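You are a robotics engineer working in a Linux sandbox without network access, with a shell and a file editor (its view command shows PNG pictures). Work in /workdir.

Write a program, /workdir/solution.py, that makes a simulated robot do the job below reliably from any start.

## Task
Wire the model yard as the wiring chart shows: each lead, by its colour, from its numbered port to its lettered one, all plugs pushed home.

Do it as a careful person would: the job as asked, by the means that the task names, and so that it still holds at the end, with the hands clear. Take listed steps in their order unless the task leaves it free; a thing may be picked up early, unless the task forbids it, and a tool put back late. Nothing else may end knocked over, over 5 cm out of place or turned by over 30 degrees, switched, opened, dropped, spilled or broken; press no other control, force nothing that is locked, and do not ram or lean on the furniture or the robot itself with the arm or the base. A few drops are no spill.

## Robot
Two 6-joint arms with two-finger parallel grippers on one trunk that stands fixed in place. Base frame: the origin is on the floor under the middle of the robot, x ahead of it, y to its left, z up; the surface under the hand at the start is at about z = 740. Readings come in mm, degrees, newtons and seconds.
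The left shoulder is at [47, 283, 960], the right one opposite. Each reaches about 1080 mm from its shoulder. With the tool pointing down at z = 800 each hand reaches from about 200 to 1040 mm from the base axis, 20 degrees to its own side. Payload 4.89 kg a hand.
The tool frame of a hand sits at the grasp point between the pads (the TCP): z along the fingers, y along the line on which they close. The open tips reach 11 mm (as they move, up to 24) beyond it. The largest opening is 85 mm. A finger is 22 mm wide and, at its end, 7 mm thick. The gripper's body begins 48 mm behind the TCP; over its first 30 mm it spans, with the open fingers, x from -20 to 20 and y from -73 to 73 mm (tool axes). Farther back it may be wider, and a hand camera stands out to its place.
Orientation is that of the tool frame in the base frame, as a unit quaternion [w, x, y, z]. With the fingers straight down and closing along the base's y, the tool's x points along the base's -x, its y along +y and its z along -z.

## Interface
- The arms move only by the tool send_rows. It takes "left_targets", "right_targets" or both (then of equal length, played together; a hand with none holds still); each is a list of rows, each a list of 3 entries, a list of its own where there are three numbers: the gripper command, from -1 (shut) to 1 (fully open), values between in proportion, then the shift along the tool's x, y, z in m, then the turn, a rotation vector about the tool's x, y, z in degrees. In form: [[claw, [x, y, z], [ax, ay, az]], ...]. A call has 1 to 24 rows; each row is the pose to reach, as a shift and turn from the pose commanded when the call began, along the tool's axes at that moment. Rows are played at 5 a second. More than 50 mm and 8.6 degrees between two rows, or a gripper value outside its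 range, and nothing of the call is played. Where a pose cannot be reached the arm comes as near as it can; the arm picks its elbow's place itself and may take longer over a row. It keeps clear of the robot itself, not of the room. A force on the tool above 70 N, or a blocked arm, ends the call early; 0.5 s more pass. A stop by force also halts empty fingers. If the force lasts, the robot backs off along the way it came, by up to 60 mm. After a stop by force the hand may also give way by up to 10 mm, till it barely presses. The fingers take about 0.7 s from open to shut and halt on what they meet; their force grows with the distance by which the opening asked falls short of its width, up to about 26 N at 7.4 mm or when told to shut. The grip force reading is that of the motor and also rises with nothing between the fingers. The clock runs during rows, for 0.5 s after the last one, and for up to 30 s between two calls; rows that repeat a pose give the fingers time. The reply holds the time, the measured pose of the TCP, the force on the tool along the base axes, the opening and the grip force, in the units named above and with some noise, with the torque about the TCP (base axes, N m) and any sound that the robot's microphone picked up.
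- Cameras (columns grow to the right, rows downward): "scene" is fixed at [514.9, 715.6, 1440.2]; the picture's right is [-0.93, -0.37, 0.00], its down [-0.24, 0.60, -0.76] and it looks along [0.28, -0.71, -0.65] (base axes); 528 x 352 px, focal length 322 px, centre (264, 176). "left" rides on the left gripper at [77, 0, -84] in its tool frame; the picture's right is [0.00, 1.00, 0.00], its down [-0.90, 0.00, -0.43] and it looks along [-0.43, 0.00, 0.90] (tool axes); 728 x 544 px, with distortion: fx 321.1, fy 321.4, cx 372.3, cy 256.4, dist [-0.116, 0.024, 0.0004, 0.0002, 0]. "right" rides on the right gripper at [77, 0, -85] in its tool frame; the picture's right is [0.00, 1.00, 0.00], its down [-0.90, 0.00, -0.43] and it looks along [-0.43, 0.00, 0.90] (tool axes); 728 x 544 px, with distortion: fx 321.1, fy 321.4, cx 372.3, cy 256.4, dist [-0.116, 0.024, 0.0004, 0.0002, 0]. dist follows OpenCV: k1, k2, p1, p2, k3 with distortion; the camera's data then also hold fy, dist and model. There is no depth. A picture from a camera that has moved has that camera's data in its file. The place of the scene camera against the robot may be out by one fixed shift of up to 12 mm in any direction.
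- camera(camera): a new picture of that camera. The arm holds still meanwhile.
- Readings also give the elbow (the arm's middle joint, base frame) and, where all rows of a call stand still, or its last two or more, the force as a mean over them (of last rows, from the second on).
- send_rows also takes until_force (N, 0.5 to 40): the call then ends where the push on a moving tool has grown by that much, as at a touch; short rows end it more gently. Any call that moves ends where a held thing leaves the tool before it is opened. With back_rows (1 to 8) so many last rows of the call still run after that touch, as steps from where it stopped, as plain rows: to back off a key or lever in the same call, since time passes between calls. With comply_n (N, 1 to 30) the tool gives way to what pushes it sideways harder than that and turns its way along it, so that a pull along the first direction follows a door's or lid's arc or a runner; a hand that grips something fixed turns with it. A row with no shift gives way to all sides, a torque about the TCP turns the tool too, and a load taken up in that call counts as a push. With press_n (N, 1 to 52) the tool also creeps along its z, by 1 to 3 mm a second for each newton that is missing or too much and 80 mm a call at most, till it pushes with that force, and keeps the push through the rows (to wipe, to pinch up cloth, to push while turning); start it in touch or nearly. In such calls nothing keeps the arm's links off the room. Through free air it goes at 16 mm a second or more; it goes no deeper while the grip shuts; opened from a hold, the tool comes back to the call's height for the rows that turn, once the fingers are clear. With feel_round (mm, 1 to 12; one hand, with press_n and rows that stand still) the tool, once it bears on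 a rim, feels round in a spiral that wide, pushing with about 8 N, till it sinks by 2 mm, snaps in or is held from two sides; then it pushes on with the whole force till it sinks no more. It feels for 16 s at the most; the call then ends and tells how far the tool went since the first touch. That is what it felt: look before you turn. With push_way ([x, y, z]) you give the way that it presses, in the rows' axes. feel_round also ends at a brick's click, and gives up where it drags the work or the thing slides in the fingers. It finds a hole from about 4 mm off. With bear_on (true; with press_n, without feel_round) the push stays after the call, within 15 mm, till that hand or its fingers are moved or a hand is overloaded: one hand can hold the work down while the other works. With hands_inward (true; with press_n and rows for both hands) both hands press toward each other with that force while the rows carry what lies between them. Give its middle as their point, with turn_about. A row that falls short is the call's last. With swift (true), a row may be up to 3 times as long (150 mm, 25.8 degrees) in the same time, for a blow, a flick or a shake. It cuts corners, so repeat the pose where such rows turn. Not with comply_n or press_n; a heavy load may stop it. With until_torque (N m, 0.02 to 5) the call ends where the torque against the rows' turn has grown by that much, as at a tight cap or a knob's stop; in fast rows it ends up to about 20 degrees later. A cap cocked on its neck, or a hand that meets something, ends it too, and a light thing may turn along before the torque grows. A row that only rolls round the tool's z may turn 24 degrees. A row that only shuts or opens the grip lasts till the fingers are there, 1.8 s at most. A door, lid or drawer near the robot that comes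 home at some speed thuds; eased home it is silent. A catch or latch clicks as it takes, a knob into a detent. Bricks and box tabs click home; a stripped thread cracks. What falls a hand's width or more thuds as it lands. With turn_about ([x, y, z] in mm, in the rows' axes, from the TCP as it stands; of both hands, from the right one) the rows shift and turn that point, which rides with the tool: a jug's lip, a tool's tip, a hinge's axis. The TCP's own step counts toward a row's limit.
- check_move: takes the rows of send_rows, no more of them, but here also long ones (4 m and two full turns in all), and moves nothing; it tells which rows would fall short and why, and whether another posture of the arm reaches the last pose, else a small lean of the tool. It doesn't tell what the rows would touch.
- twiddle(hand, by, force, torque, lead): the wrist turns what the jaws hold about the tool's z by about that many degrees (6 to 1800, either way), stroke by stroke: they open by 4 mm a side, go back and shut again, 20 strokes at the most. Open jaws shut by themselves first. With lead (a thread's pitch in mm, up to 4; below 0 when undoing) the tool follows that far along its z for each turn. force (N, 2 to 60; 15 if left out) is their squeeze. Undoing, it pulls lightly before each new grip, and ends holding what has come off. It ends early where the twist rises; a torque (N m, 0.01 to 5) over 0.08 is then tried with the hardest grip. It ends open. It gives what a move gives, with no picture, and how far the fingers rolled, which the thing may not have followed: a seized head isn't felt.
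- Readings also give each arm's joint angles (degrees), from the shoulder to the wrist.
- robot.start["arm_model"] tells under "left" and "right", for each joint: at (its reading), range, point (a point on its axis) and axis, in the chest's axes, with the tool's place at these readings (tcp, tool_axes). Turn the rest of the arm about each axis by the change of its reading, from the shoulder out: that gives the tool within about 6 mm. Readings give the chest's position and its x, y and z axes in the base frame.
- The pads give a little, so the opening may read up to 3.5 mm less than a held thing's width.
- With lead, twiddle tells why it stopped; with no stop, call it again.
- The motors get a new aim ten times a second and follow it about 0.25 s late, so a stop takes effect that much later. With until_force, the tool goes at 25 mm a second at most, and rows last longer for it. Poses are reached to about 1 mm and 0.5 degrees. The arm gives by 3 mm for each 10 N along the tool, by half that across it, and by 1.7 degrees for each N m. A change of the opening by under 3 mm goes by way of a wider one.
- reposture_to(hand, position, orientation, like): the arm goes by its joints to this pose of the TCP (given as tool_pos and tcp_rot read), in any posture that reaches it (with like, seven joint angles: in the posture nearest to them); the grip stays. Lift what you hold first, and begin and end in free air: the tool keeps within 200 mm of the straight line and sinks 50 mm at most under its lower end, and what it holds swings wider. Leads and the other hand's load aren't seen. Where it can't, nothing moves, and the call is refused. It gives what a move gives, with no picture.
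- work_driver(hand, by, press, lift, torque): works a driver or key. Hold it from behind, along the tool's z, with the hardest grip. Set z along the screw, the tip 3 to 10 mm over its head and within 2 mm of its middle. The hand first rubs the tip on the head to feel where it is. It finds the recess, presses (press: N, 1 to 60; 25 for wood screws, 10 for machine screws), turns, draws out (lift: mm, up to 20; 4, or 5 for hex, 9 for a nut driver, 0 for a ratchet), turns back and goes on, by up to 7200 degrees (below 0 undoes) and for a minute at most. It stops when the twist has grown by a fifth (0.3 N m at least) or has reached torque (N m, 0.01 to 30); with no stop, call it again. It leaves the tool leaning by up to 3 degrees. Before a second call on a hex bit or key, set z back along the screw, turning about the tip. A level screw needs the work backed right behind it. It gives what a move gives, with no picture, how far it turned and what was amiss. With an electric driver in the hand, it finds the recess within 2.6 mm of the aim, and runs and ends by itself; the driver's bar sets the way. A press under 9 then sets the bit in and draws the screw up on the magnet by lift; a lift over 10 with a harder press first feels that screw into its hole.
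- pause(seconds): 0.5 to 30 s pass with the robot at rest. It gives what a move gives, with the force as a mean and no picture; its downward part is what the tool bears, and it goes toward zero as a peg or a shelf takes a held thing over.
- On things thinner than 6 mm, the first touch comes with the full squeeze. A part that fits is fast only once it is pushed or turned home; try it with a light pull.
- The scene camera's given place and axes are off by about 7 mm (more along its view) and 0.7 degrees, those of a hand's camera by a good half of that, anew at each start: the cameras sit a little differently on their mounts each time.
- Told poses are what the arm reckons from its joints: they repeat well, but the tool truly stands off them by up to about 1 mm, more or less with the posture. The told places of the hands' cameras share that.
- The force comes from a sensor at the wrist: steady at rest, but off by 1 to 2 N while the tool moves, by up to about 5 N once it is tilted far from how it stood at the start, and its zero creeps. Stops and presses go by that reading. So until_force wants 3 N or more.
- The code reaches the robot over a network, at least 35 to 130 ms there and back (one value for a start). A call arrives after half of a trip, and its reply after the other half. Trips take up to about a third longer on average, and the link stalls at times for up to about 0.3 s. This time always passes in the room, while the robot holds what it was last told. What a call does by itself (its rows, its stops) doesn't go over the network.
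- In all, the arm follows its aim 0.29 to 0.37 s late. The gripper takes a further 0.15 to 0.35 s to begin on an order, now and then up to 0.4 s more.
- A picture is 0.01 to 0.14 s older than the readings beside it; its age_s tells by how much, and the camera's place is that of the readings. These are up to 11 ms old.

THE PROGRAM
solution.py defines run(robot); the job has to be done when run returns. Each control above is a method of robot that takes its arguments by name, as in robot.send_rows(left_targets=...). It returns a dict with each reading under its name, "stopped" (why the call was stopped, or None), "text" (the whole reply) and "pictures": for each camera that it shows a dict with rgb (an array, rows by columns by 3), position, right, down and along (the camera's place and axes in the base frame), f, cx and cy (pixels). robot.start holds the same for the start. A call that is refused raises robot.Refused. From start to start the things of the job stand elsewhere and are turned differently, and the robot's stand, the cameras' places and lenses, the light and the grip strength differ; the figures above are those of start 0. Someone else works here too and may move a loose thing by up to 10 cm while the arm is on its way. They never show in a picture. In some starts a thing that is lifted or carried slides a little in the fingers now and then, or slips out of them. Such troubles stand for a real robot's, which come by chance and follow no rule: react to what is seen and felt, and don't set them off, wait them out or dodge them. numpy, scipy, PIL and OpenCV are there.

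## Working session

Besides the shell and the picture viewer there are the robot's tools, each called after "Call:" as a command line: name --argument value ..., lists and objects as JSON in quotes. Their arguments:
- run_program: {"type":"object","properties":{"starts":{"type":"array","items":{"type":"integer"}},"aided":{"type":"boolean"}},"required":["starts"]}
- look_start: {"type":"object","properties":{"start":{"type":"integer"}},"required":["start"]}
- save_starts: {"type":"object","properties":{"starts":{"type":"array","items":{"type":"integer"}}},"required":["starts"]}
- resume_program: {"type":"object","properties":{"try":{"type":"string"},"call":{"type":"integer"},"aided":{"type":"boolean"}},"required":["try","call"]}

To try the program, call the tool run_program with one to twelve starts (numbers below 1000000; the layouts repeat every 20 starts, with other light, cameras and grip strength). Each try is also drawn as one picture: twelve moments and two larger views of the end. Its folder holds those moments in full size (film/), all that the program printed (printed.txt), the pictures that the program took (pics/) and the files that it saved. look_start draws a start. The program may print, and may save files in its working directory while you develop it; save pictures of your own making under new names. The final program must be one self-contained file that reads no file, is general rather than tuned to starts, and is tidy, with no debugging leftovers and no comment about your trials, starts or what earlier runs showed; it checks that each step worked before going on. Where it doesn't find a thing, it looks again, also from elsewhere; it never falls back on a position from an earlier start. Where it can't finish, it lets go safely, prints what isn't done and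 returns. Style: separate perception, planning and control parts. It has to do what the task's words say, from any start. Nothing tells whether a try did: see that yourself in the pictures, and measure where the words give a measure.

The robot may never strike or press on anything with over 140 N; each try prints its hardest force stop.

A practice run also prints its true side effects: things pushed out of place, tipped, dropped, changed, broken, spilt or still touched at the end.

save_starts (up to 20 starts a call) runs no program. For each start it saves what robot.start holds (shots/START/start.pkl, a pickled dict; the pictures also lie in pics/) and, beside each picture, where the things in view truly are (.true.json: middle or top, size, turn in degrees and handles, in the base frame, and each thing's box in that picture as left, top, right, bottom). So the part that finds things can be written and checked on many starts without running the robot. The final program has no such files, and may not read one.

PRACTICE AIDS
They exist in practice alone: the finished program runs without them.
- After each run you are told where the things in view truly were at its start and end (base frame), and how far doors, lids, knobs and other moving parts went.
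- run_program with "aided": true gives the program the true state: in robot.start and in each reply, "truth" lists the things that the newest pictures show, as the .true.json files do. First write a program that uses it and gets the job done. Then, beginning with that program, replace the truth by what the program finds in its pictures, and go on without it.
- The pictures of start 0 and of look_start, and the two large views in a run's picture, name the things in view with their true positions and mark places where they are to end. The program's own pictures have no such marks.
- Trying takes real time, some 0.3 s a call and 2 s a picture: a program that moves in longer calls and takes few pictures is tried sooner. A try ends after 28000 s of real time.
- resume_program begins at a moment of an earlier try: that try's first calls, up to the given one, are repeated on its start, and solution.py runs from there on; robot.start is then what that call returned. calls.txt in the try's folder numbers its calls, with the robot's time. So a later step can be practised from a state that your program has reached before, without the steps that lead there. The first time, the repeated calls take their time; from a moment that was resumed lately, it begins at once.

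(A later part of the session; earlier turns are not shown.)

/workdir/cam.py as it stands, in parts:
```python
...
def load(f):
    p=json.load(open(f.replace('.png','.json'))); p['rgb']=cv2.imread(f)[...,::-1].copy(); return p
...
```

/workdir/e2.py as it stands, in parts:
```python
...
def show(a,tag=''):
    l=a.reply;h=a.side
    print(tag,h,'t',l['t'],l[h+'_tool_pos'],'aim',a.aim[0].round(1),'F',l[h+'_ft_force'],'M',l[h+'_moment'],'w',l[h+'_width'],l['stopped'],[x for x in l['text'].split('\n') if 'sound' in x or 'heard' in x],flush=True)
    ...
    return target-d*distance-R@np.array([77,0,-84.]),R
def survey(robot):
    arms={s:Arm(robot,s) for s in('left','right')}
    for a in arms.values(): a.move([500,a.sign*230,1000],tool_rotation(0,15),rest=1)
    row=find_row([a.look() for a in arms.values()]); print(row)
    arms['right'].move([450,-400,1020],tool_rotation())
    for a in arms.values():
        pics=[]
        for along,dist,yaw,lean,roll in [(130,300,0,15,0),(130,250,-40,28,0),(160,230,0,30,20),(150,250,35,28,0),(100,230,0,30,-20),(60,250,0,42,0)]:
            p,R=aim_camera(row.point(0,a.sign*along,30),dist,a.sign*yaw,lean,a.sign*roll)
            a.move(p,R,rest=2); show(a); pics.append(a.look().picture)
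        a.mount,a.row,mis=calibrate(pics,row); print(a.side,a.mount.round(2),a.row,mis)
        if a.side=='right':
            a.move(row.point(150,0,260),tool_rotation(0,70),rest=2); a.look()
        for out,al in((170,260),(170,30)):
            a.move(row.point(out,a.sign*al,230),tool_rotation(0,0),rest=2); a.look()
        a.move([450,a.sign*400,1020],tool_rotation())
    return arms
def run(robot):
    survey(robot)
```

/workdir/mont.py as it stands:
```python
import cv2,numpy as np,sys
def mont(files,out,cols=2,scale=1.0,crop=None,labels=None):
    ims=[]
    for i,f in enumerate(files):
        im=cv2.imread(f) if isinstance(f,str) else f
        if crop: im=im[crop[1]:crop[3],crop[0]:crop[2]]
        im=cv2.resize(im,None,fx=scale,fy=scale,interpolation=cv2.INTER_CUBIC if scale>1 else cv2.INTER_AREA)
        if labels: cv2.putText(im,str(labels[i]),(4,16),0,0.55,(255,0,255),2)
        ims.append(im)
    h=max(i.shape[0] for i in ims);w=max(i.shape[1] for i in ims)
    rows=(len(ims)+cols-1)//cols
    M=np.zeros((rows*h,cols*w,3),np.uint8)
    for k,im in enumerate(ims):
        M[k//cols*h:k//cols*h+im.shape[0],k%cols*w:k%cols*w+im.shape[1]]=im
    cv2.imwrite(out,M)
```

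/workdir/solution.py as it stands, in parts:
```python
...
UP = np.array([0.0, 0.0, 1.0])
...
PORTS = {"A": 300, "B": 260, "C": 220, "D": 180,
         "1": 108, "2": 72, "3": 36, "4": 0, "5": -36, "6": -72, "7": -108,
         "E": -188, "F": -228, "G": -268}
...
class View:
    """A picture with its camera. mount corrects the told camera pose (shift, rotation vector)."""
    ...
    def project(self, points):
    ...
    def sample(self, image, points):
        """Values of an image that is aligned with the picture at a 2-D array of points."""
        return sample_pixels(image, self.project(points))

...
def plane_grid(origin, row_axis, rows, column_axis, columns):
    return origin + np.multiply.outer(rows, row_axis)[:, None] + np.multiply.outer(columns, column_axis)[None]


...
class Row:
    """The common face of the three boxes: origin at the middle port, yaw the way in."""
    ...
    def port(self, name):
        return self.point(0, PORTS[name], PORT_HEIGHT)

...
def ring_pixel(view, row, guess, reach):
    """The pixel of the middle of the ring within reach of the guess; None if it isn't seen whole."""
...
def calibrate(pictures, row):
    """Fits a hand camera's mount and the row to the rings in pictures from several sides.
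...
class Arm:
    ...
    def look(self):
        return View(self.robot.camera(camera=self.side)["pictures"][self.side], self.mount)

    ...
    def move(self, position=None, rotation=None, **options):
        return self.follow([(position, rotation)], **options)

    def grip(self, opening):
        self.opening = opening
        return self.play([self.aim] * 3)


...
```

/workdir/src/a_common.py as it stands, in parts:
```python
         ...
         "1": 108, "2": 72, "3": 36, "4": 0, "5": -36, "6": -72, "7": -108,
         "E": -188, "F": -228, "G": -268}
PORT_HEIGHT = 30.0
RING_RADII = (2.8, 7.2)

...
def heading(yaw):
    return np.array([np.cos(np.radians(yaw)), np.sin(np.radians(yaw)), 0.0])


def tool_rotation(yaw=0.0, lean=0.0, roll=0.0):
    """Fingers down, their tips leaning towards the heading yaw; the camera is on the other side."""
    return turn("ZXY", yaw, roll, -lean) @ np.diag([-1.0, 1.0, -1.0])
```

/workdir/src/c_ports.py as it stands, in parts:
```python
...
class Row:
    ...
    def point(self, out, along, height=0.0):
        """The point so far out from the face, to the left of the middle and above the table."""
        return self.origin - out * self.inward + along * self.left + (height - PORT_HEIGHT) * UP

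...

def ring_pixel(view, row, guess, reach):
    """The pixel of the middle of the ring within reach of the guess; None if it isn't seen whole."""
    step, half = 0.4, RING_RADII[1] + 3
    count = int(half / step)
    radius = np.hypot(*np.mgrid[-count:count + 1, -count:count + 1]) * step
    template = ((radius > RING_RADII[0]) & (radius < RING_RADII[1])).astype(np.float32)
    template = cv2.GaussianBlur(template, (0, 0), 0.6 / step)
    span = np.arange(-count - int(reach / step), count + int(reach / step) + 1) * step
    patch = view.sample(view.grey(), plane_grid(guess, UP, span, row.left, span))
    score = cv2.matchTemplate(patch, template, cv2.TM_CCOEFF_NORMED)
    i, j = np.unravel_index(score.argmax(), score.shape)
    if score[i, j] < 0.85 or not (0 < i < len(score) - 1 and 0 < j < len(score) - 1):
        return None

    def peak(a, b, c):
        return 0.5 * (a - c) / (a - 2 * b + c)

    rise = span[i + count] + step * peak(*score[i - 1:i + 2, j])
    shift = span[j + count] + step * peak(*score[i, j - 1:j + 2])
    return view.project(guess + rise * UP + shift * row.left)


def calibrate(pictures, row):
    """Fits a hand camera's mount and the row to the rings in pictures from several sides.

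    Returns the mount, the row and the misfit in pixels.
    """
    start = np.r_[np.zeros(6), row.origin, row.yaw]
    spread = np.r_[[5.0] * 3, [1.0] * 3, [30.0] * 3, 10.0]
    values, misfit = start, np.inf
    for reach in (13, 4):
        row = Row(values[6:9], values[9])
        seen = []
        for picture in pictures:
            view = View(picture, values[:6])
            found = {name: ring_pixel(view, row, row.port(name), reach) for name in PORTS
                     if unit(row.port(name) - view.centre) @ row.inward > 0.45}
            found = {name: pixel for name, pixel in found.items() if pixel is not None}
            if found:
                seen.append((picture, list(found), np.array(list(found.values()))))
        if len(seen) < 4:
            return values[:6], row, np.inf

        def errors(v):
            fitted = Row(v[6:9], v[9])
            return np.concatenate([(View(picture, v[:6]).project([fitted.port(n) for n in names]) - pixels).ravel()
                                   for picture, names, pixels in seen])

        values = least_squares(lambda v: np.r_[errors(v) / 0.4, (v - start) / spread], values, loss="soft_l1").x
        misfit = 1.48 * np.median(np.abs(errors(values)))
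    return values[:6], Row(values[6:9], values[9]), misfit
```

```bash
cd /workdir; ls runs; grep -h -E "Row|stopped" runs/*/printed.txt | tail -20; cat runs/*start15/printed.txt
```

```text
002_start0
003_start0
003_start10
003_start15
003_start7
taken dict_keys(['stopped', 'text', 'taken', 'truth', 'pictures'])
 right t 23.1 [660.1, -69.2, 763.3] F [0.4, -0.1, 2.0] M [0.01, 0.05, -0.01] w 30.0 g 0.0 stopped in row 3 (right hand): the force on the tool changed by as much as was asked; the commanded pose now lies on the row's line, as far along as the tool got
stopped in row 3 (right hand): the force on the tool changed by as much as was asked; the commanded pose now lies on the row's line, as far along as the tool got
Row(origin=array([792.,   0., 770.]), yaw=np.float64(-0.75))
left [0. 0. 0. 0. 0. 0.] Row(origin=array([792.,   0., 770.]), yaw=np.float64(-0.75)) inf
right [-3.24  1.51 -4.    0.02 -0.1  -0.15] Row(origin=array([789.63324128,  -1.11713367, 773.93011512]), yaw=np.float64(-0.07213131186835764)) 0.269311442079574
Row(origin=array([741., -97., 770.]), yaw=np.float64(0.0))
left [-1.76 -1.12 -3.03 -0.3  -0.67  0.61] Row(origin=array([ 737.41313177, -100.487487  ,  772.63699849]), yaw=np.float64(-0.3478531923048866)) 0.17400928061354817
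right [-1.83  4.16  1.13  0.14  0.11 -0.09] Row(origin=array([ 740.89132211, -101.48520012,  773.70597283]), yaw=np.float64(-0.08227852007517546)) 0.2220230164732328
Row(origin=array([896.,  49., 770.]), yaw=np.float64(0.0))
left [ 2.51 -0.3   1.6   0.05 -0.21 -0.05] Row(origin=array([890.07055811,  50.06289994, 773.02081844]), yaw=np.float64(-0.12003961831700252)) 0.13222746092445903
right [-0.53 -0.86  1.68  0.08  0.07  0.44] Row(origin=array([890.19059133,  50.43162613, 773.10596309]), yaw=np.float64(-0.00834556472840107)) 0.34618050388586025
Row(origin=array([735.,  54., 770.]), yaw=np.float64(-0.75))
left [-1.81 -0.34  2.05 -0.81 -0.25 -0.19] Row(origin=array([740.31601924,  50.67457901, 773.03185073]), yaw=np.float64(-0.14378687545399854)) 0.18578223780354108
right [2.83 1.59 2.52 0.44 0.34 0.11] Row(origin=array([740.08129267,  49.88890397, 774.38924208]), yaw=np.float64(-0.08554380933626955)) 0.23432927159507244
Row(origin=array([896.,  49., 770.]), yaw=np.float64(0.0))
 left t 12.2 [818.3, 178.8, 953.0] aim [818.2 179.  953.3] F [-0.6, 0.9, 1.0] M [-0.14, -0.03, -0.05] w 85.1 None []
 left t 14.9 [834.9, 230.0, 898.3] aim [835.  230.2 897.9] F [-1.8, 0.8, 0.4] M [-0.09, -0.18, 0.04] w 85.1 None []
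 left t 17.6 [827.3, 169.7, 875.2] aim [827.4 170.6 875.5] F [0.7, 1.8, 2.6] M [-0.34, 0.28, -0.14] w 85.1 None []
 left t 20.4 [830.9, 153.0, 898.0] aim [830.8 153.3 897.9] F [-0.1, 1.6, 1.9] M [-0.29, 0.11, -0.14] w 85.1 None []
 left t 22.9 [827.4, 187.0, 876.2] aim [827.4 187.4 875.5] F [-1.3, 1.7, 1.4] M [-0.14, -0.02, -0.05] w 85.1 None []
 left t 25.1 [788.0, 108.6, 875.4] aim [787.8 109.  874.8] F [-0.2, 2.7, 2.4] M [-0.31, 0.26, -0.27] w 85.1 None []
left [ 2.51 -0.3   1.6   0.05 -0.21 -0.05] Row(origin=array([890.07055811,  50.06289994, 773.02081844]), yaw=np.float64(-0.12003961831700252)) 0.13222746092445903
 right t 38.7 [818.3, -81.0, 953.4] aim [818.2 -81.  953.3] F [-0.6, -0.2, 1.0] M [0.02, -0.06, 0.0] w 85.1 None []
 right t 41.4 [835.6, -132.6, 898.0] aim [ 835.  -132.2  897.9] F [-0.8, -1.3, 1.4] M [0.07, -0.04, 0.01] w 85.1 None []
 right t 44.1 [827.5, -72.7, 875.6] aim [827.4 -72.6 875.5] F [-0.2, -0.9, 0.9] M [0.16, 0.06, 0.1] w 85.1 None []
 right t 46.9 [831.4, -55.0, 898.1] aim [830.8 -55.3 897.9] F [-0.1, -0.5, -0.1] M [0.07, -0.01, 0.05] w 85.1 None []
 right t 49.4 [828.0, -89.6, 876.1] aim [827.4 -89.4 875.5] F [-1.0, -1.0, 1.2] M [0.03, -0.04, 0.02] w 85.1 None []
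 right t 51.6 [787.8, -10.8, 874.9] aim [787.8 -11.  874.8] F [-0.5, -1.5, 0.9] M [0.15, 0.02, 0.13] w 85.1 None []
right [-0.53 -0.86  1.68  0.08  0.07  0.44] Row(origin=array([890.19059133,  50.43162613, 773.10596309]), yaw=np.float64(-0.00834556472840107)) 0.34618050388586025
```

```bash
cd /workdir; cat > t_cal.py <<'E'
import solution as S, glob, sys
from solution import *
from cam import load
from mont import mont
np.set_printoptions(precision=2,suppress=True,linewidth=170)
rows={0:(790,0),7:(740,50),15:(890,50),10:(740,-100)}
tiles=[];faces=[]
for st,(x,y) in rows.items():
  for side in('left','right'):
    fs=sorted(glob.glob(f'runs/003_start{st}/pics/*{side}.png'))[2:8]
    pics=[load(f) for f in fs]
    m,row,mis=calibrate(pics,Row(np.array([x,y,773.]),0)); print(st,side,m,row,mis)
    sp=np.arange(-12,12.1,.2)
    for p in pics:
        v=View(p,m)
        faces.append(v.sample(v.rgb,plane_grid(row.origin,-UP,np.arange(-50,45,.6),-row.left,np.arange(-330,300,.6))))
        print([(n,None if q is None else (q-v.project(row.port(n))).round(1).tolist()) for n in PORTS for q in [ring_pixel(v,row,row.port(n),4)] if q is not None]) if st==0 else 0
        n='B' if side=='left' else 'F'
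        tiles.append(v.sample(v.rgb,plane_grid(row.port(n),-UP,sp,-row.left,sp)))
mont(tiles,'v/a.png',12); mont(faces[:12],'v/b.png',2,0.9)
E
python3 t_cal.py
```

```text
0 left [-0.22  0.93  7.56 -0.11 -0.16 -0.21] Row(origin=array([790.57,   0.68, 773.12]), yaw=np.float64(-0.11703251973904763)) 0.14169616768218532
[('A', [-0.0, -0.0]), ('B', [-0.1, -0.1]), ('C', [-0.2, -0.1]), ('D', [-0.2, -0.0]), ('1', [-0.2, -0.0]), ('2', [-0.1, -0.0]), ('3', [-0.0, -0.1]), ('4', [-0.2, 0.0]), ('5', [-0.1, 0.0]), ('6', [-0.1, 0.0]), ('7', [-0.1, 0.1]), ('E', [-1.6, 0.1]), ('F', [-1.5, 0.1])]
[('A', [0.6, -0.3]), ('B', [0.2, 0.0]), ('C', [0.2, 0.0]), ('D', [0.1, 0.0]), ('1', [0.1, 0.1]), ('2', [0.1, 0.0]), ('3', [-0.1, 0.2]), ('4', [0.0, 0.1]), ('5', [0.0, 0.1]), ('6', [0.2, -0.1]), ('7', [0.2, -0.0])]
[('A', [-0.3, -0.1]), ('B', [-0.3, 0.0]), ('C', [-0.3, -0.0]), ('D', [-0.4, 0.0]), ('1', [-0.1, -0.2]), ('2', [0.0, -0.1]), ('3', [-0.0, 0.1]), ('4', [0.1, -0.1]), ('5', [0.2, 0.0]), ('6', [0.4, -0.1])]
[('A', [0.1, -0.2]), ('B', [0.1, -0.2]), ('C', [-0.0, -0.3]), ('D', [-0.0, -0.3]), ('1', [-0.0, -0.3]), ('2', [0.6, -0.4]), ('3', [0.1, -0.3]), ('4', [0.3, -0.2]), ('5', [0.4, -0.1])]
[('A', [-0.1, 0.2]), ('B', [-0.2, 0.1]), ('C', [-0.3, 0.1]), ('D', [-0.3, 0.1]), ('1', [-0.0, 0.1]), ('2', [-0.1, 0.2]), ('3', [-0.1, 0.1]), ('4', [-0.1, 0.2]), ('5', [0.0, 0.2]), ('6', [0.3, 0.2]), ('7', [0.4, 0.2]), ('E', [-0.7, -0.1]), ('F', [-0.5, -0.1]), ('G', [-0.3, 0.0])]
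[('A', [0.5, 0.0]), ('B', [0.4, 0.0]), ('C', [0.3, 0.0]), ('D', [0.1, -0.0]), ('1', [-0.0, 0.0]), ('2', [-0.0, 0.1]), ('3', [-0.1, 0.0]), ('4', [-0.1, 0.1]), ('5', [-0.0, 0.1]), ('6', [0.3, -0.1]), ('7', [-0.2, 0.3]), ('E', [-1.9, 0.2]), ('F', [-1.8, 0.1])]
0 right [-3.24  1.51 -4.    0.02 -0.1  -0.15] Row(origin=array([789.63,  -1.12, 773.93]), yaw=np.float64(-0.07173817446262243)) 0.2629838500640983
[('C', [-0.0, 0.0]), ('D', [0.2, 0.2]), ('1', [0.0, 0.1]), ('2', [-0.1, 0.2]), ('3', [-0.0, 0.1]), ('4', [0.1, 0.2]), ('5', [0.3, 0.2]), ('6', [0.5, 0.2]), ('7', [0.7, 0.2]), ('E', [-0.7, 0.1]), ('F', [-0.3, 0.2]), ('G', [0.0, 0.2])]
[('3', [-0.1, -0.1]), ('4', [-0.1, -0.2]), ('5', [0.1, -0.1]), ('6', [0.2, 0.0]), ('7', [0.5, 0.2]), ('E', [-1.1, -0.5]), ('F', [-0.3, -0.1]), ('G', [-0.0, 0.2])]
[('2', [-0.5, 0.3]), ('3', [-0.4, 0.1]), ('4', [-0.2, 0.1]), ('5', [0.0, 0.1]), ('6', [0.3, 0.1]), ('7', [0.6, 0.2]), ('E', [-1.2, -0.4]), ('F', [-0.6, -0.3]), ('G', [-0.1, -0.1])]
[('3', [-0.8, 0.2]), ('4', [-0.5, 0.0]), ('5', [-0.2, -0.1]), ('6', [0.1, -0.3]), ('7', [0.4, -0.4]), ('E', [-0.9, 0.3]), ('F', [-0.4, -0.1]), ('G', [0.0, -0.3])]
[('B', [0.2, -0.2]), ('C', [0.2, -0.0]), ('D', [0.1, -0.0]), ('1', [-0.0, -0.1]), ('2', [-0.2, 0.1]), ('3', [-0.1, 0.0]), ('4', [0.0, 0.0]), ('5', [0.2, -0.0]), ('6', [0.5, -0.1]), ('7', [0.8, -0.1]), ('E', [-1.1, 0.3]), ('F', [-0.3, 0.0]), ('G', [0.3, 0.2])]
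[('C', [0.3, -0.2]), ('D', [0.2, -0.2]), ('1', [0.1, -0.1]), ('2', [-0.1, -0.2]), ('3', [0.1, -0.1]), ('4', [0.3, -0.1]), ('5', [0.6, -0.2]), ('6', [0.9, -0.2]), ('7', [1.2, -0.2]), ('E', [-0.2, -0.2]), ('F', [0.1, 0.0]), ('G', [0.4, 0.1])]
7 left [-1.81 -0.35  2.05 -0.81 -0.25 -0.19] Row(origin=array([740.32,  50.68, 773.03]), yaw=np.float64(-0.1426448908634125)) 0.18782439590761668
7 right [2.83 1.57 2.52 0.44 0.34 0.11] Row(origin=array([740.09,  49.89, 774.38]), yaw=np.float64(-0.08651290034307244)) 0.23421587041661154
15 left [ 2.51 -0.33  1.6   0.04 -0.21 -0.05] Row(origin=array([890.09,  50.07, 773.01]), yaw=np.float64(-0.11753775753963007)) 0.12814124704387722
15 right [-0.54 -0.83  1.67  0.09  0.07  0.44] Row(origin=array([890.17,  50.44, 773.12]), yaw=np.float64(-0.007132022438984018)) 0.34290364440901555
10 left [-1.76 -1.12 -3.03 -0.3  -0.67  0.61] Row(origin=array([ 737.41, -100.49,  772.64]), yaw=np.float64(-0.3480641173064417)) 0.171393332467303
10 right [-1.83  4.16  1.13  0.14  0.11 -0.09] Row(origin=array([ 740.89, -101.49,  773.71]), yaw=np.float64(-0.08170372396069264)) 0.21822868047069222
```

View /workdir/v/a.png

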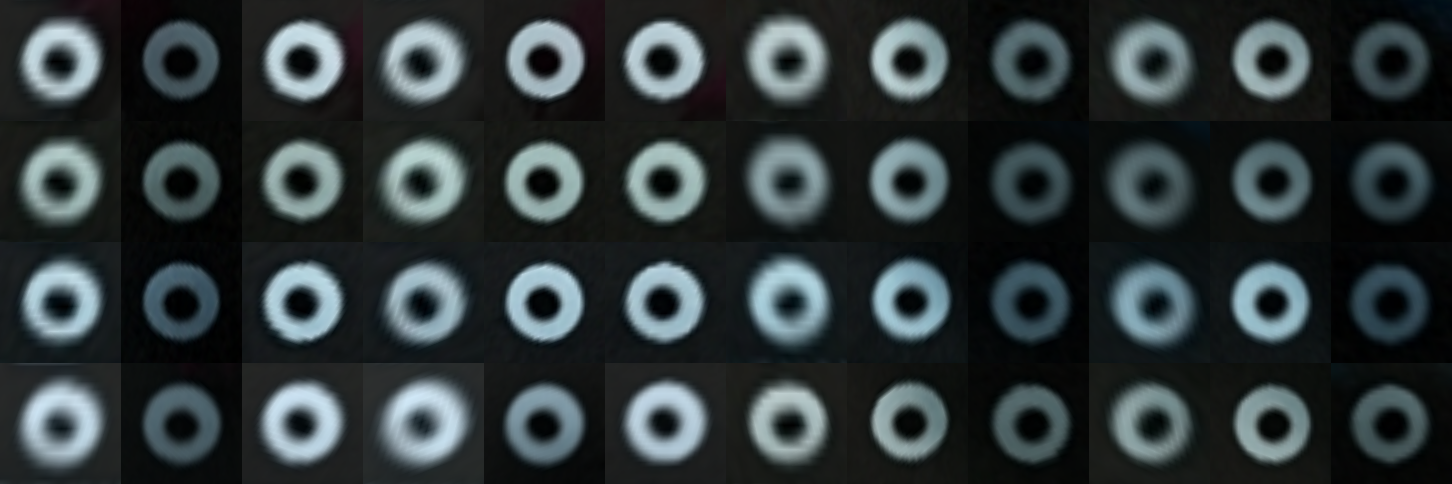

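View /workdir/v/b.png

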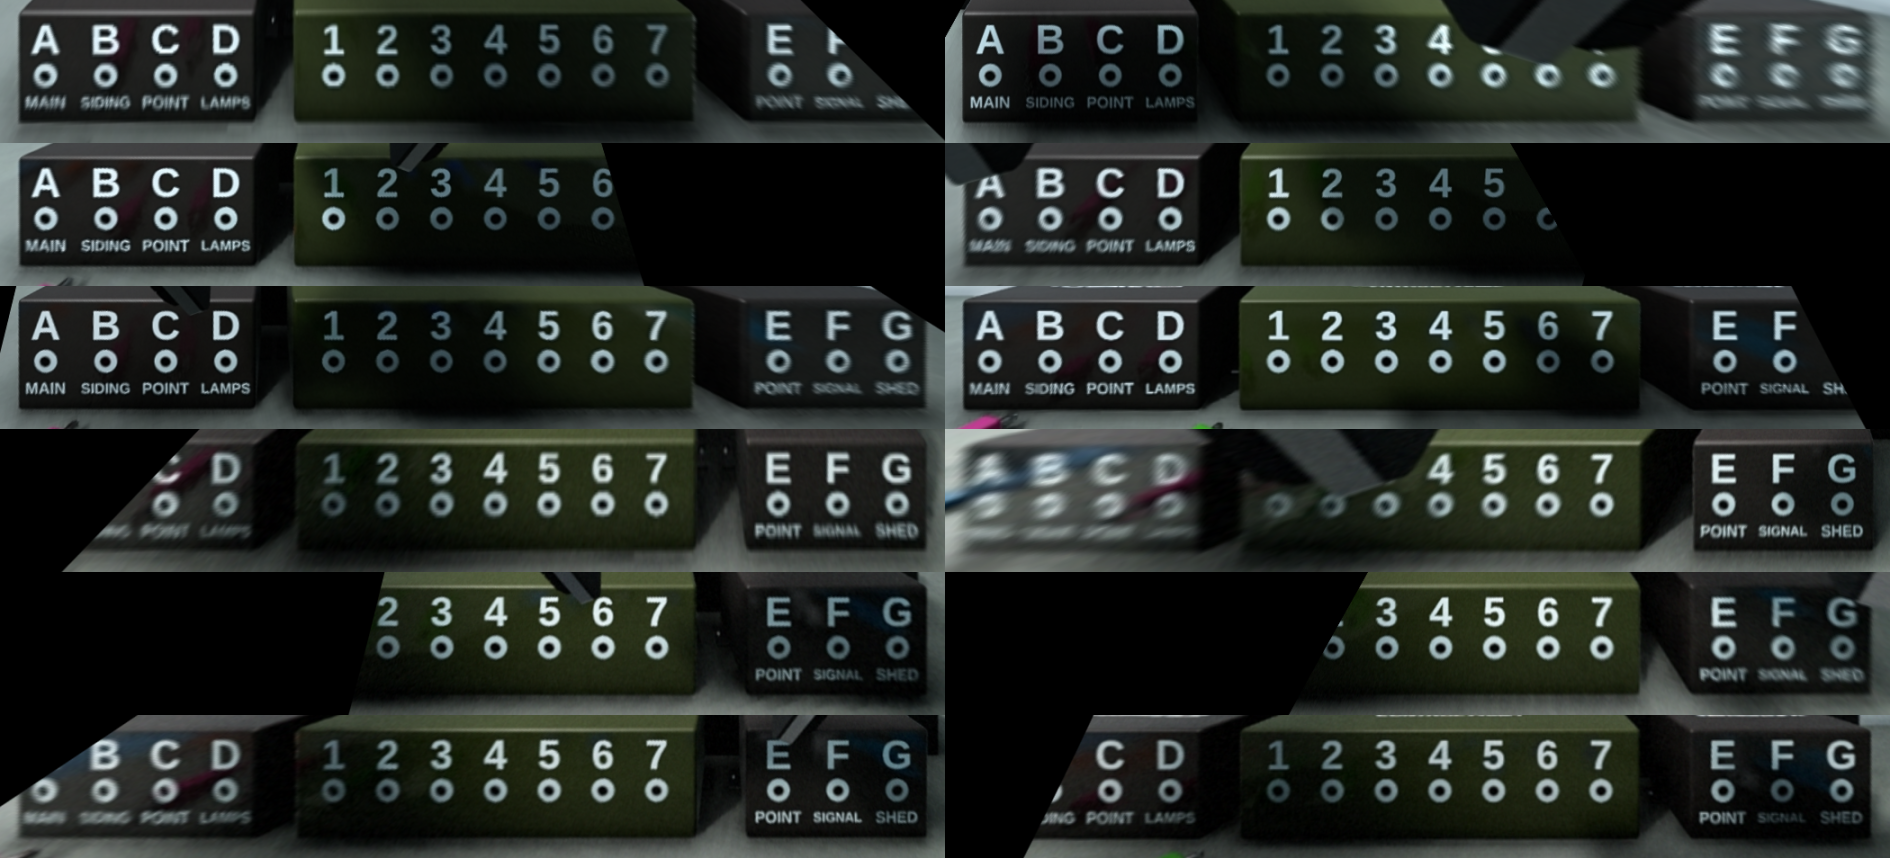

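```bash
cd /workdir; python3 - <<'E'
s=open('src/a_common.py').read()
s=s.replace('"E": -188, "F": -228, "G": -268','"E": -190, "F": -230, "G": -270').replace('PORT_HEIGHT = 30.0','PORT_HEIGHT = 33.0').replace('(2.8, 7.2)','(3.2, 7.6)')
open('src/a_common.py','w').write(s)
s=open('src/c_ports.py').read()
s=s.replace("def ring_pixel(view, row, guess, reach):","def ring_pixel(view, row, guess, reach, likeness=0.85):").replace("score[i, j] < 0.85","score[i, j] < likeness")
s=s.replace("for reach in (13, 4):","for reach, likeness in ((17, 0.75), (9, 0.8), (3, 0.88)):").replace("row.port(name), reach)","row.port(name), reach, likeness)")
s=s.replace("        if len(seen) < 4:\n            return values[:6], row, np.inf","        if not seen:\n            return values[:6], row, np.inf")
s=s.replace("misfit = 1.48 * np.median(np.abs(errors(values)))","misfit = 1.48 * np.median(np.abs(errors(values))) if len(seen) >= 5 else np.inf")
open('src/c_ports.py','w').write(s)
s=open('e2.py').read()
s=s[:s.index("def run(")]
s=s.replace("def survey(robot):","def survey(robot,sides=('left','right')):").replace("    for a in arms.values():\n        pics=[]","    for a in [arms[s] for s in sides]:\n        pics=[]").replace(" show(a); pics"," pics")
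s=s.replace("""        if a.side=='right':
            a.move(row.point(150,0,260),tool_rotation(0,70),rest=2); a.look()
        for out,al in((170,260),(170,30)):
            a.move(row.point(out,a.sign*al,230),tool_rotation(0,0),rest=2); a.look()
""","")
s+='''
LEAN=10
def tcp_for(centre,yaw): return np.array(centre,float)-heading(yaw)*5.8+UP*21.5
def truth(a,name):
    r=a.robot.camera(camera='scene')
    return [t for t in r['truth'] if t['name']==name]
def grab(a,centre,yaw,w=26):
    p=tcp_for(centre,yaw);R=tool_rotation(yaw,LEAN);a.opening=w
    a.move(p+UP*60,R,rest=1);a.look();a.move(p,R,speed=80,rest=1);show(a,'down');a.look();a.grip(0);show(a,'grip')
'''
open('ex.py','w').write(s)
E
cat > e3.py <<'E'
def run(robot):
    arms=survey(robot,['left']);a=arms['left'];row=a.row
    c=np.array([662,-69,747.])-heading(9)
    grab(a,c,9);a.move(a.aim[0]+UP*70,speed=100);a.look()
    R=tool_rotation(row.yaw,LEAN)
    home=tcp_for(row.port('1')-row.inward*14,row.yaw)
    a.move(home-row.inward*60+UP*40,R);a.move(home-row.inward*20,rest=1);a.look()
    for dy,dz in[(6,0),(0,0),(0,0),(1,0),(2,0),(3,0),(0,1.5),(0,-1.5),(0,2.5),(0,-2.5)]:
        o=row.left*dy+UP*dz;print('OFFSET',dy,dz)
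        a.move(home+o-row.inward*14,rest=1)
        if dy==0 and dz==0 and not hasattr(a,'did'):
            a.did=1
            for d in(10,8,6,4,3,2,1,0,-1,-2,-3):
                a.move(home+o-row.inward*d,rest=2);show(a,f'd{d}')
            print(a.reply['text']);a.look()
            for d in(0,2,4,6,8,10):
                a.move(home+o-row.inward*d,rest=2);show(a,f'back{d}')
        else:
            ok=a.move(home+o+row.inward*4,speed=15,until_force=20);show(a,'push');print((a.position-home).round(1))
            if dy==0 and dz==0:print(a.reply['text'])
        a.move(home+o-row.inward*14,speed=25,rest=1);show(a,'back');a.look()
    a.move(home-row.inward*14,rest=1);a.move(home+row.inward*4,speed=15,until_force=20);show(a,'push')
    a.grip(24);a.move(a.aim[0]+UP*60-row.inward*10,speed=100);a.look();a.move(row.point(170,0,230),tool_rotation(),rest=1);a.look()
    print(truth(a,'red plug'))
E
cat src/[a-m]_*.py ex.py e3.py > solution.py; python3 t_cal.py | grep Row
```

```text
0 left [-0.24  0.97  7.57 -0.1  -0.16 -0.25] Row(origin=array([790.71,   0.61, 773.09]), yaw=np.float64(-0.062005612082603676)) 0.15832145461737923
0 right [-2.45  1.04 -5.58 -0.02 -0.26 -0.19] Row(origin=array([789.44,  -0.3 , 773.41]), yaw=np.float64(-0.018155520832002683)) 0.15510433227038448
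7 left [-1.89 -0.32  2.08 -0.81 -0.23 -0.26] Row(origin=array([740.62,  50.58, 772.98]), yaw=np.float64(-0.02988992539937994)) 0.1824723096511019
7 right [3.84 0.83 1.16 0.34 0.14 0.09] Row(origin=array([740.08,  50.73, 773.79]), yaw=np.float64(-0.0751580035160485)) 0.2084691842121083
15 left [ 2.47 -0.26  1.62  0.05 -0.2  -0.11] Row(origin=array([890.32,  49.96, 772.98]), yaw=np.float64(-0.02911350769010317)) 0.11753112847392458
15 right [ 0.07 -1.3   0.05  0.04 -0.04  0.37] Row(origin=array([889.86,  51.25, 772.65]), yaw=np.float64(0.09230236708948564)) 0.1693459012574226
10 left [-1.88 -1.06 -3.   -0.3  -0.66  0.52] Row(origin=array([ 737.83, -100.64,  772.62]), yaw=np.float64(-0.19957160717207761)) 0.14490896684428775
10 right [-0.92  3.52 -0.33  0.07 -0.08 -0.13] Row(origin=array([ 740.75, -100.7 ,  773.09]), yaw=np.float64(-0.04790663977725153)) 0.12066368084183296
```

Call:
run_program --starts '[0]' --aided true

```text
start 0: the program ran to its end; ended at 119 s after 93 calls; force stops 0; side effects: none; picture: runs/004_start0/film.png
truly, at the start (base frame, mm): red lead middle [543.0, -116.0, 743.0]; red plug middle [662.0, -69.0, 747.0], turned -81.0 degrees; red plug middle [671.0, -123.0, 747.0], turned -81.0 degrees; blue lead middle [563.0, 377.0, 743.0]; blue plug middle [691.0, 380.0, 747.0], turned -101.0 degrees; blue plug middle [681.0, 327.0, 747.0], turned -101.0 degrees; yellow lead middle [587.0, -269.0, 744.0]; yellow plug middle [709.0, -310.0, 747.0], turned -121.0 degrees; yellow plug middle [681.0, -356.0, 747.0], turned -121.0 degrees; green lead middle [622.0, 173.0, 743.0]; green plug middle [747.0, 147.0, 747.0], turned -114.0 degrees; green plug middle [725.0, 97.0, 747.0], turned -114.0 degrees; white lead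 middle [576.0, -280.0, 744.0]; white plug middle [679.0, -200.0, 747.0], turned -69.0 degrees; white plug middle [699.0, -253.0, 747.0], turned -67.0 degrees; purple lead middle [626.0, 282.0, 743.0]
truly, at the end (base frame, mm): red lead middle [624.0, 37.0, 749.0]; red plug middle [776.0, 108.0, 773.0], turned -90.0 degrees; red plug middle [675.0, -119.0, 747.0], turned -133.0 degrees; blue lead middle [563.0, 377.0, 743.0]; blue plug middle [691.0, 380.0, 747.0], turned -101.0 degrees; blue plug middle [681.0, 327.0, 747.0], turned -101.0 degrees; yellow lead middle [587.0, -269.0, 744.0]; yellow plug middle [709.0, -310.0, 747.0], turned -121.0 degrees; yellow plug middle [681.0, -356.0, 747.0], turned -121.0 degrees; green lead middle [622.0, 173.0, 743.0]; green plug middle [747.0, 147.0, 747.0], turned -114.0 degrees; green plug middle [725.0, 97.0, 747.0], turned -114.0 degrees; white lead middle [576.0, -280.0, 744.0]; white plug middle [679.0, -200.0, 747.0], turned -69.0 degrees; white plug middle [699.0, -253.0, 747.0], turned -67.0 degrees; purple lead middle [626.0, 282.0, 743.0]
 lies on the row's line, as far along as the tool got []
[-10.1   3.2  -2.5]
back left t 84.5 [757.3, 110.7, 795.3] aim [756.8 110.5 794.6] F [0.2, -0.4, -0.3] M [0.02, 0.02, 0.05] w 14.1 None []
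OFFSET 3 0
push left t 87.5 [760.8, 111.2, 795.0] aim [760.8 111.2 795. ] F [-3.7, -1.4, -0.6] M [0.1, 0.08, 0.04] w 14.1 stopped in row 6 (left hand): the force on the tool changed by as much as was asked; the commanded pose now lies on the row's line, as far along as the tool got []
[-10.    2.8   0.4]
back left t 88.6 [757.6, 112.3, 795.0] aim [756.8 111.5 794.6] F [0.3, -1.0, 0.0] M [0.12, 0.07, 0.06] w 14.1 None []
OFFSET 0 1.5
push left t 92.1 [769.8, 108.3, 795.9] aim [774.8 108.4 796.1] F [-17.2, -2.3, 2.5] M [0.06, 0.4, 0.06] w 14.1 None ['heard: snap']
[-1.  -0.1  1.3]
back left t 94.1 [757.5, 109.7, 796.0] aim [756.8 108.5 796.1] F [0.4, -0.4, 0.0] M [0.05, 0.09, 0.06] w 14.1 None ['heard: pop']
OFFSET 0 -1.5
push left t 97.6 [769.4, 108.2, 795.0] aim [774.8 108.4 793.1] F [-17.7, -1.7, 5.9] M [0.02, 0.18, 0.04] w 14.1 None ['heard: snap']
[-1.4 -0.2  0.4]
back left t 99.5 [758.1, 109.1, 793.3] aim [756.8 108.5 793.1] F [0.2, -0.9, -0.2] M [0.13, 0.05, 0.06] w 14.1 None ['heard: pop']
OFFSET 0 2.5
push left t 103.1 [770.1, 108.3, 795.7] aim [774.8 108.4 797.1] F [-16.7, -2.3, 0.6] M [0.02, 0.37, 0.05] w 14.1 None ['heard: snap']
[-0.7 -0.1  1.1]
back left t 105.0 [757.6, 109.2, 797.1] aim [756.8 108.5 797.1] F [0.8, -0.7, 0.1] M [0.09, 0.14, 0.05] w 14.1 None ['heard: pop']
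OFFSET 0 -2.5
push left t 108.0 [760.7, 109.1, 792.5] aim [760.7 109.1 792.5] F [-2.3, -0.8, 0.2] M [0.1, 0.05, 0.07] w 14.1 stopped in row 6 (left hand): the force on the tool changed by as much as was asked; the commanded pose now lies on the row's line, as far along as the tool got []
[-10.1   0.7  -2.1]
back left t 109.1 [757.5, 109.0, 791.5] aim [756.8 108.5 792.1] F [0.4, -1.1, 0.1] M [0.17, 0.07, 0.06] w 14.1 None []
push left t 112.9 [769.6, 108.3, 795.2] aim [769.6 108.3 795.2] F [-4.1, -1.4, 3.2] M [0.08, 0.09, 0.06] w 14.1 stopped in row 8 (left hand): the force on the tool changed by as much as was asked; the commanded pose now lies on the row's line, as far along as the tool got ['heard: snap']
[{'name': 'red plug', 'centre': [776.0, 108.0, 773.0], 'size': [14.0, 14.0, 46.0], 'yaw': -90.0, 'tilt': 93, 'foot_top_z': [765.0, 781.0]}, {'name': 'red plug', 'centre': [675.0, -119.0, 747.0], 'size': [14.0, 14.0, 46.0], 'yaw': -133.0, 'tilt': 90, 'foot_top_z': [740.0, 754.0]}]
```

```bash
cd /workdir; d=$(ls -d runs/* | tail -1); echo $d; cut -c1-230 $d/printed.txt | grep -v -E "^(right|chest|left_(tcp|joint|elb))"
```

```text
runs/004_start0
Row(origin=array([788.,   0., 773.]), yaw=np.float64(-0.75))
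left [-0.2   0.95  7.58 -0.07 -0.22 -0.21] Row(origin=array([7.90359821e+02, 4.10156569e-01, 7.73070121e+02]), yaw=np.float64(-0.11307756565907354)) 0.11429147703988463
down left t 33.0 [655.8, -70.3, 768.7] aim [655.3 -70.1 768.5] F [-0.2, -0.3, 0.2] M [0.03, 0.0, 0.04] w 26.1 None []
grip left t 35.1 [655.8, -70.3, 768.7] aim [655.3 -70.1 768.5] F [-0.1, -0.4, 0.4] M [0.06, 0.03, 0.04] w 14.1 None []
OFFSET 6 0
push left t 43.3 [760.5, 114.4, 795.1] aim [760.5 114.4 795.1] F [-2.7, 0.1, 0.0] M [0.01, 0.07, 0.04] w 14.1 stopped in row 6 (left hand): the force on the tool changed by as much as was asked; the commanded pose now lies on the 
[-10.3   6.    0.5]
back left t 44.5 [757.6, 114.5, 793.8] aim [756.8 114.5 794.6] F [0.3, -0.6, -0.4] M [0.07, 0.06, 0.05] w 14.1 None []
OFFSET 0 0
d10 left t 47.0 [761.3, 108.2, 794.8] aim [760.8 108.5 794.6] F [-1.7, -1.6, 0.2] M [0.07, -0.03, 0.03] w 14.1 None []
d8 left t 48.4 [762.5, 108.5, 794.7] aim [762.8 108.5 794.6] F [-3.3, -2.1, 1.0] M [0.05, -0.01, 0.0] w 14.1 None []
d6 left t 49.7 [764.1, 108.2, 795.0] aim [764.8 108.5 794.6] F [-5.7, -0.9, 1.4] M [0.0, 0.06, 0.01] w 14.1 None []
d4 left t 51.0 [765.2, 108.2, 795.1] aim [766.8 108.5 794.6] F [-8.4, -0.9, 1.8] M [0.06, 0.05, 0.03] w 14.1 None []
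d3 left t 52.3 [765.7, 108.2, 795.1] aim [767.8 108.5 794.6] F [-10.0, -0.5, 3.7] M [0.05, 0.08, 0.04] w 14.1 None []
d2 left t 53.7 [767.5, 108.1, 795.3] aim [768.8 108.5 794.6] F [-9.0, -1.2, 3.6] M [0.01, 0.03, 0.02] w 14.1 None []
d1 left t 55.0 [768.4, 108.1, 795.1] aim [769.8 108.5 794.6] F [-8.8, -0.7, 3.9] M [0.04, 0.07, 0.03] w 14.1 None ['heard: snap']
d0 left t 56.3 [768.9, 108.0, 795.5] aim [770.8 108.4 794.6] F [-8.7, -0.8, 3.8] M [0.07, 0.04, 0.03] w 14.1 None []
d-1 left t 57.6 [769.3, 108.0, 795.5] aim [771.8 108.4 794.6] F [-10.4, -0.4, 4.3] M [0.05, 0.13, 0.05] w 14.1 None []
d-2 left t 59.0 [769.5, 107.8, 795.5] aim [772.8 108.4 794.6] F [-13.2, -0.9, 4.7] M [0.05, 0.19, 0.05] w 14.1 None []
d-3 left t 60.3 [769.5, 107.7, 795.5] aim [773.8 108.4 794.6] F [-17.7, 0.8, 5.4] M [0.06, 0.32, 0.07] w 14.1 None []
t: 60.3
left_tool_pos: [769.5, 107.7, 795.5]
left_ft_force: [-17.7, 0.8, 5.4]
left_mean force: [-17.52, 0.82, 5.49]
left_moment: [0.06, 0.32, 0.07]
left_width: 14.1
left_grasp_force: 25.3
left joints allow a turn about the tool's z of: [190.0, -160.0]
back0 left t 61.7 [769.3, 107.9, 795.3] aim [770.8 108.4 794.6] F [-7.5, -2.2, 3.6] M [0.05, 0.15, 0.02] w 14.1 None []
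back2 left t 63.0 [769.0, 107.8, 795.1] aim [768.8 108.5 794.6] F [-1.1, -1.2, 2.8] M [0.06, 0.04, 0.03] w 14.1 None []
back4 left t 64.4 [769.0, 108.4, 794.9] aim [766.8 108.5 794.6] F [4.0, -2.7, 2.2] M [0.02, -0.1, 0.0] w 14.1 None []
back6 left t 65.7 [768.0, 108.3, 794.6] aim [764.8 108.5 794.6] F [9.3, -3.9, 0.8] M [0.02, -0.17, -0.05] w 14.1 None []
back8 left t 67.0 [766.4, 108.3, 794.8] aim [762.8 108.5 794.6] F [9.7, -3.1, 0.6] M [0.02, -0.09, -0.02] w 14.1 None []
back10 left t 68.3 [761.3, 108.0, 794.8] aim [760.8 108.5 794.6] F [1.1, -2.1, 2.3] M [0.06, 0.07, 0.0] w 14.1 None ['heard: pop']
back left t 69.5 [757.7, 109.2, 794.4] aim [756.8 108.5 794.6] F [0.6, -0.6, -0.6] M [0.07, 0.08, 0.05] w 14.1 None []
OFFSET 0 0
push left t 73.2 [769.4, 108.0, 795.3] aim [769.4 108.  795.3] F [-1.7, -0.9, 3.0] M [0.03, 0.0, 0.06] w 14.1 stopped in row 8 (left hand): the force on the tool changed by as much as was asked; the commanded pose now lies on the 
[-1.4 -0.4  0.7]
t: 73.2
left_tool_pos: [769.4, 108.0, 795.3]
left_ft_force: [-1.7, -0.9, 3.0]
left_moment: [0.03, 0.0, 0.06]
left_width: 14.1
left_grasp_force: 26.0
left joints allow a turn about the tool's z of: [190.0, -160.0]
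heard: snap
stopped in row 8 (left hand): the force on the tool changed by as much as was asked; the commanded pose now lies on the row's line, as far along as the tool got
back left t 75.0 [757.4, 108.9, 793.3] aim [756.8 108.5 794.6] F [0.6, -0.5, 0.3] M [0.05, 0.1, 0.04] w 14.1 None ['heard: pop']
OFFSET 1 0
push left t 78.6 [769.1, 108.3, 795.2] aim [769.1 108.3 795.2] F [-3.2, -3.5, 2.8] M [0.01, 0.08, 0.03] w 14.1 stopped in row 8 (left hand): the force on the tool changed by as much as was asked; the commanded pose now lies on the
[-1.7 -0.1  0.6]
back left t 80.3 [757.4, 111.5, 792.3] aim [756.8 109.5 794.6] F [0.1, -0.6, -0.4] M [0.08, 0.01, 0.04] w 14.1 None ['heard: pop']
OFFSET 2 0
push left t 83.3 [760.7, 111.6, 792.1] aim [760.7 111.6 792.1] F [-3.5, -1.2, -0.1] M [0.1, 0.0, 0.03] w 14.1 stopped in row 6 (left hand): the force on the tool changed by as much as was asked; the commanded pose now lies on the 
[-10.1   3.2  -2.5]
back left t 84.5 [757.3, 110.7, 795.3] aim [756.8 110.5 794.6] F [0.2, -0.4, -0.3] M [0.02, 0.02, 0.05] w 14.1 None []
OFFSET 3 0
push left t 87.5 [760.8, 111.2, 795.0] aim [760.8 111.2 795. ] F [-3.7, -1.4, -0.6] M [0.1, 0.08, 0.04] w 14.1 stopped in row 6 (left hand): the force on the tool changed by as much as was asked; the commanded pose now lies on the
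[-10.    2.8   0.4]
back left t 88.6 [757.6, 112.3, 795.0] aim [756.8 111.5 794.6] F [0.3, -1.0, 0.0] M [0.12, 0.07, 0.06] w 14.1 None []
OFFSET 0 1.5
push left t 92.1 [769.8, 108.3, 795.9] aim [774.8 108.4 796.1] F [-17.2, -2.3, 2.5] M [0.06, 0.4, 0.06] w 14.1 None ['heard: snap']
[-1.  -0.1  1.3]
back left t 94.1 [757.5, 109.7, 796.0] aim [756.8 108.5 796.1] F [0.4, -0.4, 0.0] M [0.05, 0.09, 0.06] w 14.1 None ['heard: pop']
OFFSET 0 -1.5
push left t 97.6 [769.4, 108.2, 795.0] aim [774.8 108.4 793.1] F [-17.7, -1.7, 5.9] M [0.02, 0.18, 0.04] w 14.1 None ['heard: snap']
[-1.4 -0.2  0.4]
back left t 99.5 [758.1, 109.1, 793.3] aim [756.8 108.5 793.1] F [0.2, -0.9, -0.2] M [0.13, 0.05, 0.06] w 14.1 None ['heard: pop']
OFFSET 0 2.5
push left t 103.1 [770.1, 108.3, 795.7] aim [774.8 108.4 797.1] F [-16.7, -2.3, 0.6] M [0.02, 0.37, 0.05] w 14.1 None ['heard: snap']
[-0.7 -0.1  1.1]
back left t 105.0 [757.6, 109.2, 797.1] aim [756.8 108.5 797.1] F [0.8, -0.7, 0.1] M [0.09, 0.14, 0.05] w 14.1 None ['heard: pop']
OFFSET 0 -2.5
push left t 108.0 [760.7, 109.1, 792.5] aim [760.7 109.1 792.5] F [-2.3, -0.8, 0.2] M [0.1, 0.05, 0.07] w 14.1 stopped in row 6 (left hand): the force on the tool changed by as much as was asked; the commanded pose now lies on the
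[-10.1   0.7  -2.1]
back left t 109.1 [757.5, 109.0, 791.5] aim [756.8 108.5 792.1] F [0.4, -1.1, 0.1] M [0.17, 0.07, 0.06] w 14.1 None []
push left t 112.9 [769.6, 108.3, 795.2] aim [769.6 108.3 795.2] F [-4.1, -1.4, 3.2] M [0.08, 0.09, 0.06] w 14.1 stopped in row 8 (left hand): the force on the tool changed by as much as was asked; the commanded pose now lies on th
[{'name': 'red plug', 'centre': [776.0, 108.0, 773.0], 'size': [14.0, 14.0, 46.0], 'yaw': -90.0, 'tilt': 93, 'foot_top_z': [765.0, 781.0]}, {'name': 'red plug', 'centre': [675.0, -119.0, 747.0], 'size': [14.0, 14.0, 46.0], 'yaw': 
```

```bash
cd /workdir; python3 -c "
from mont import *
import glob
fs=sorted(glob.glob('runs/004_start0/pics/*.png'))
fs=fs[11:16]+fs[-4:]
mont(fs,'v/a.png',3,0.85,labels=[f.split('/')[-1] for f in fs])
"
```

```text
(no output)
```

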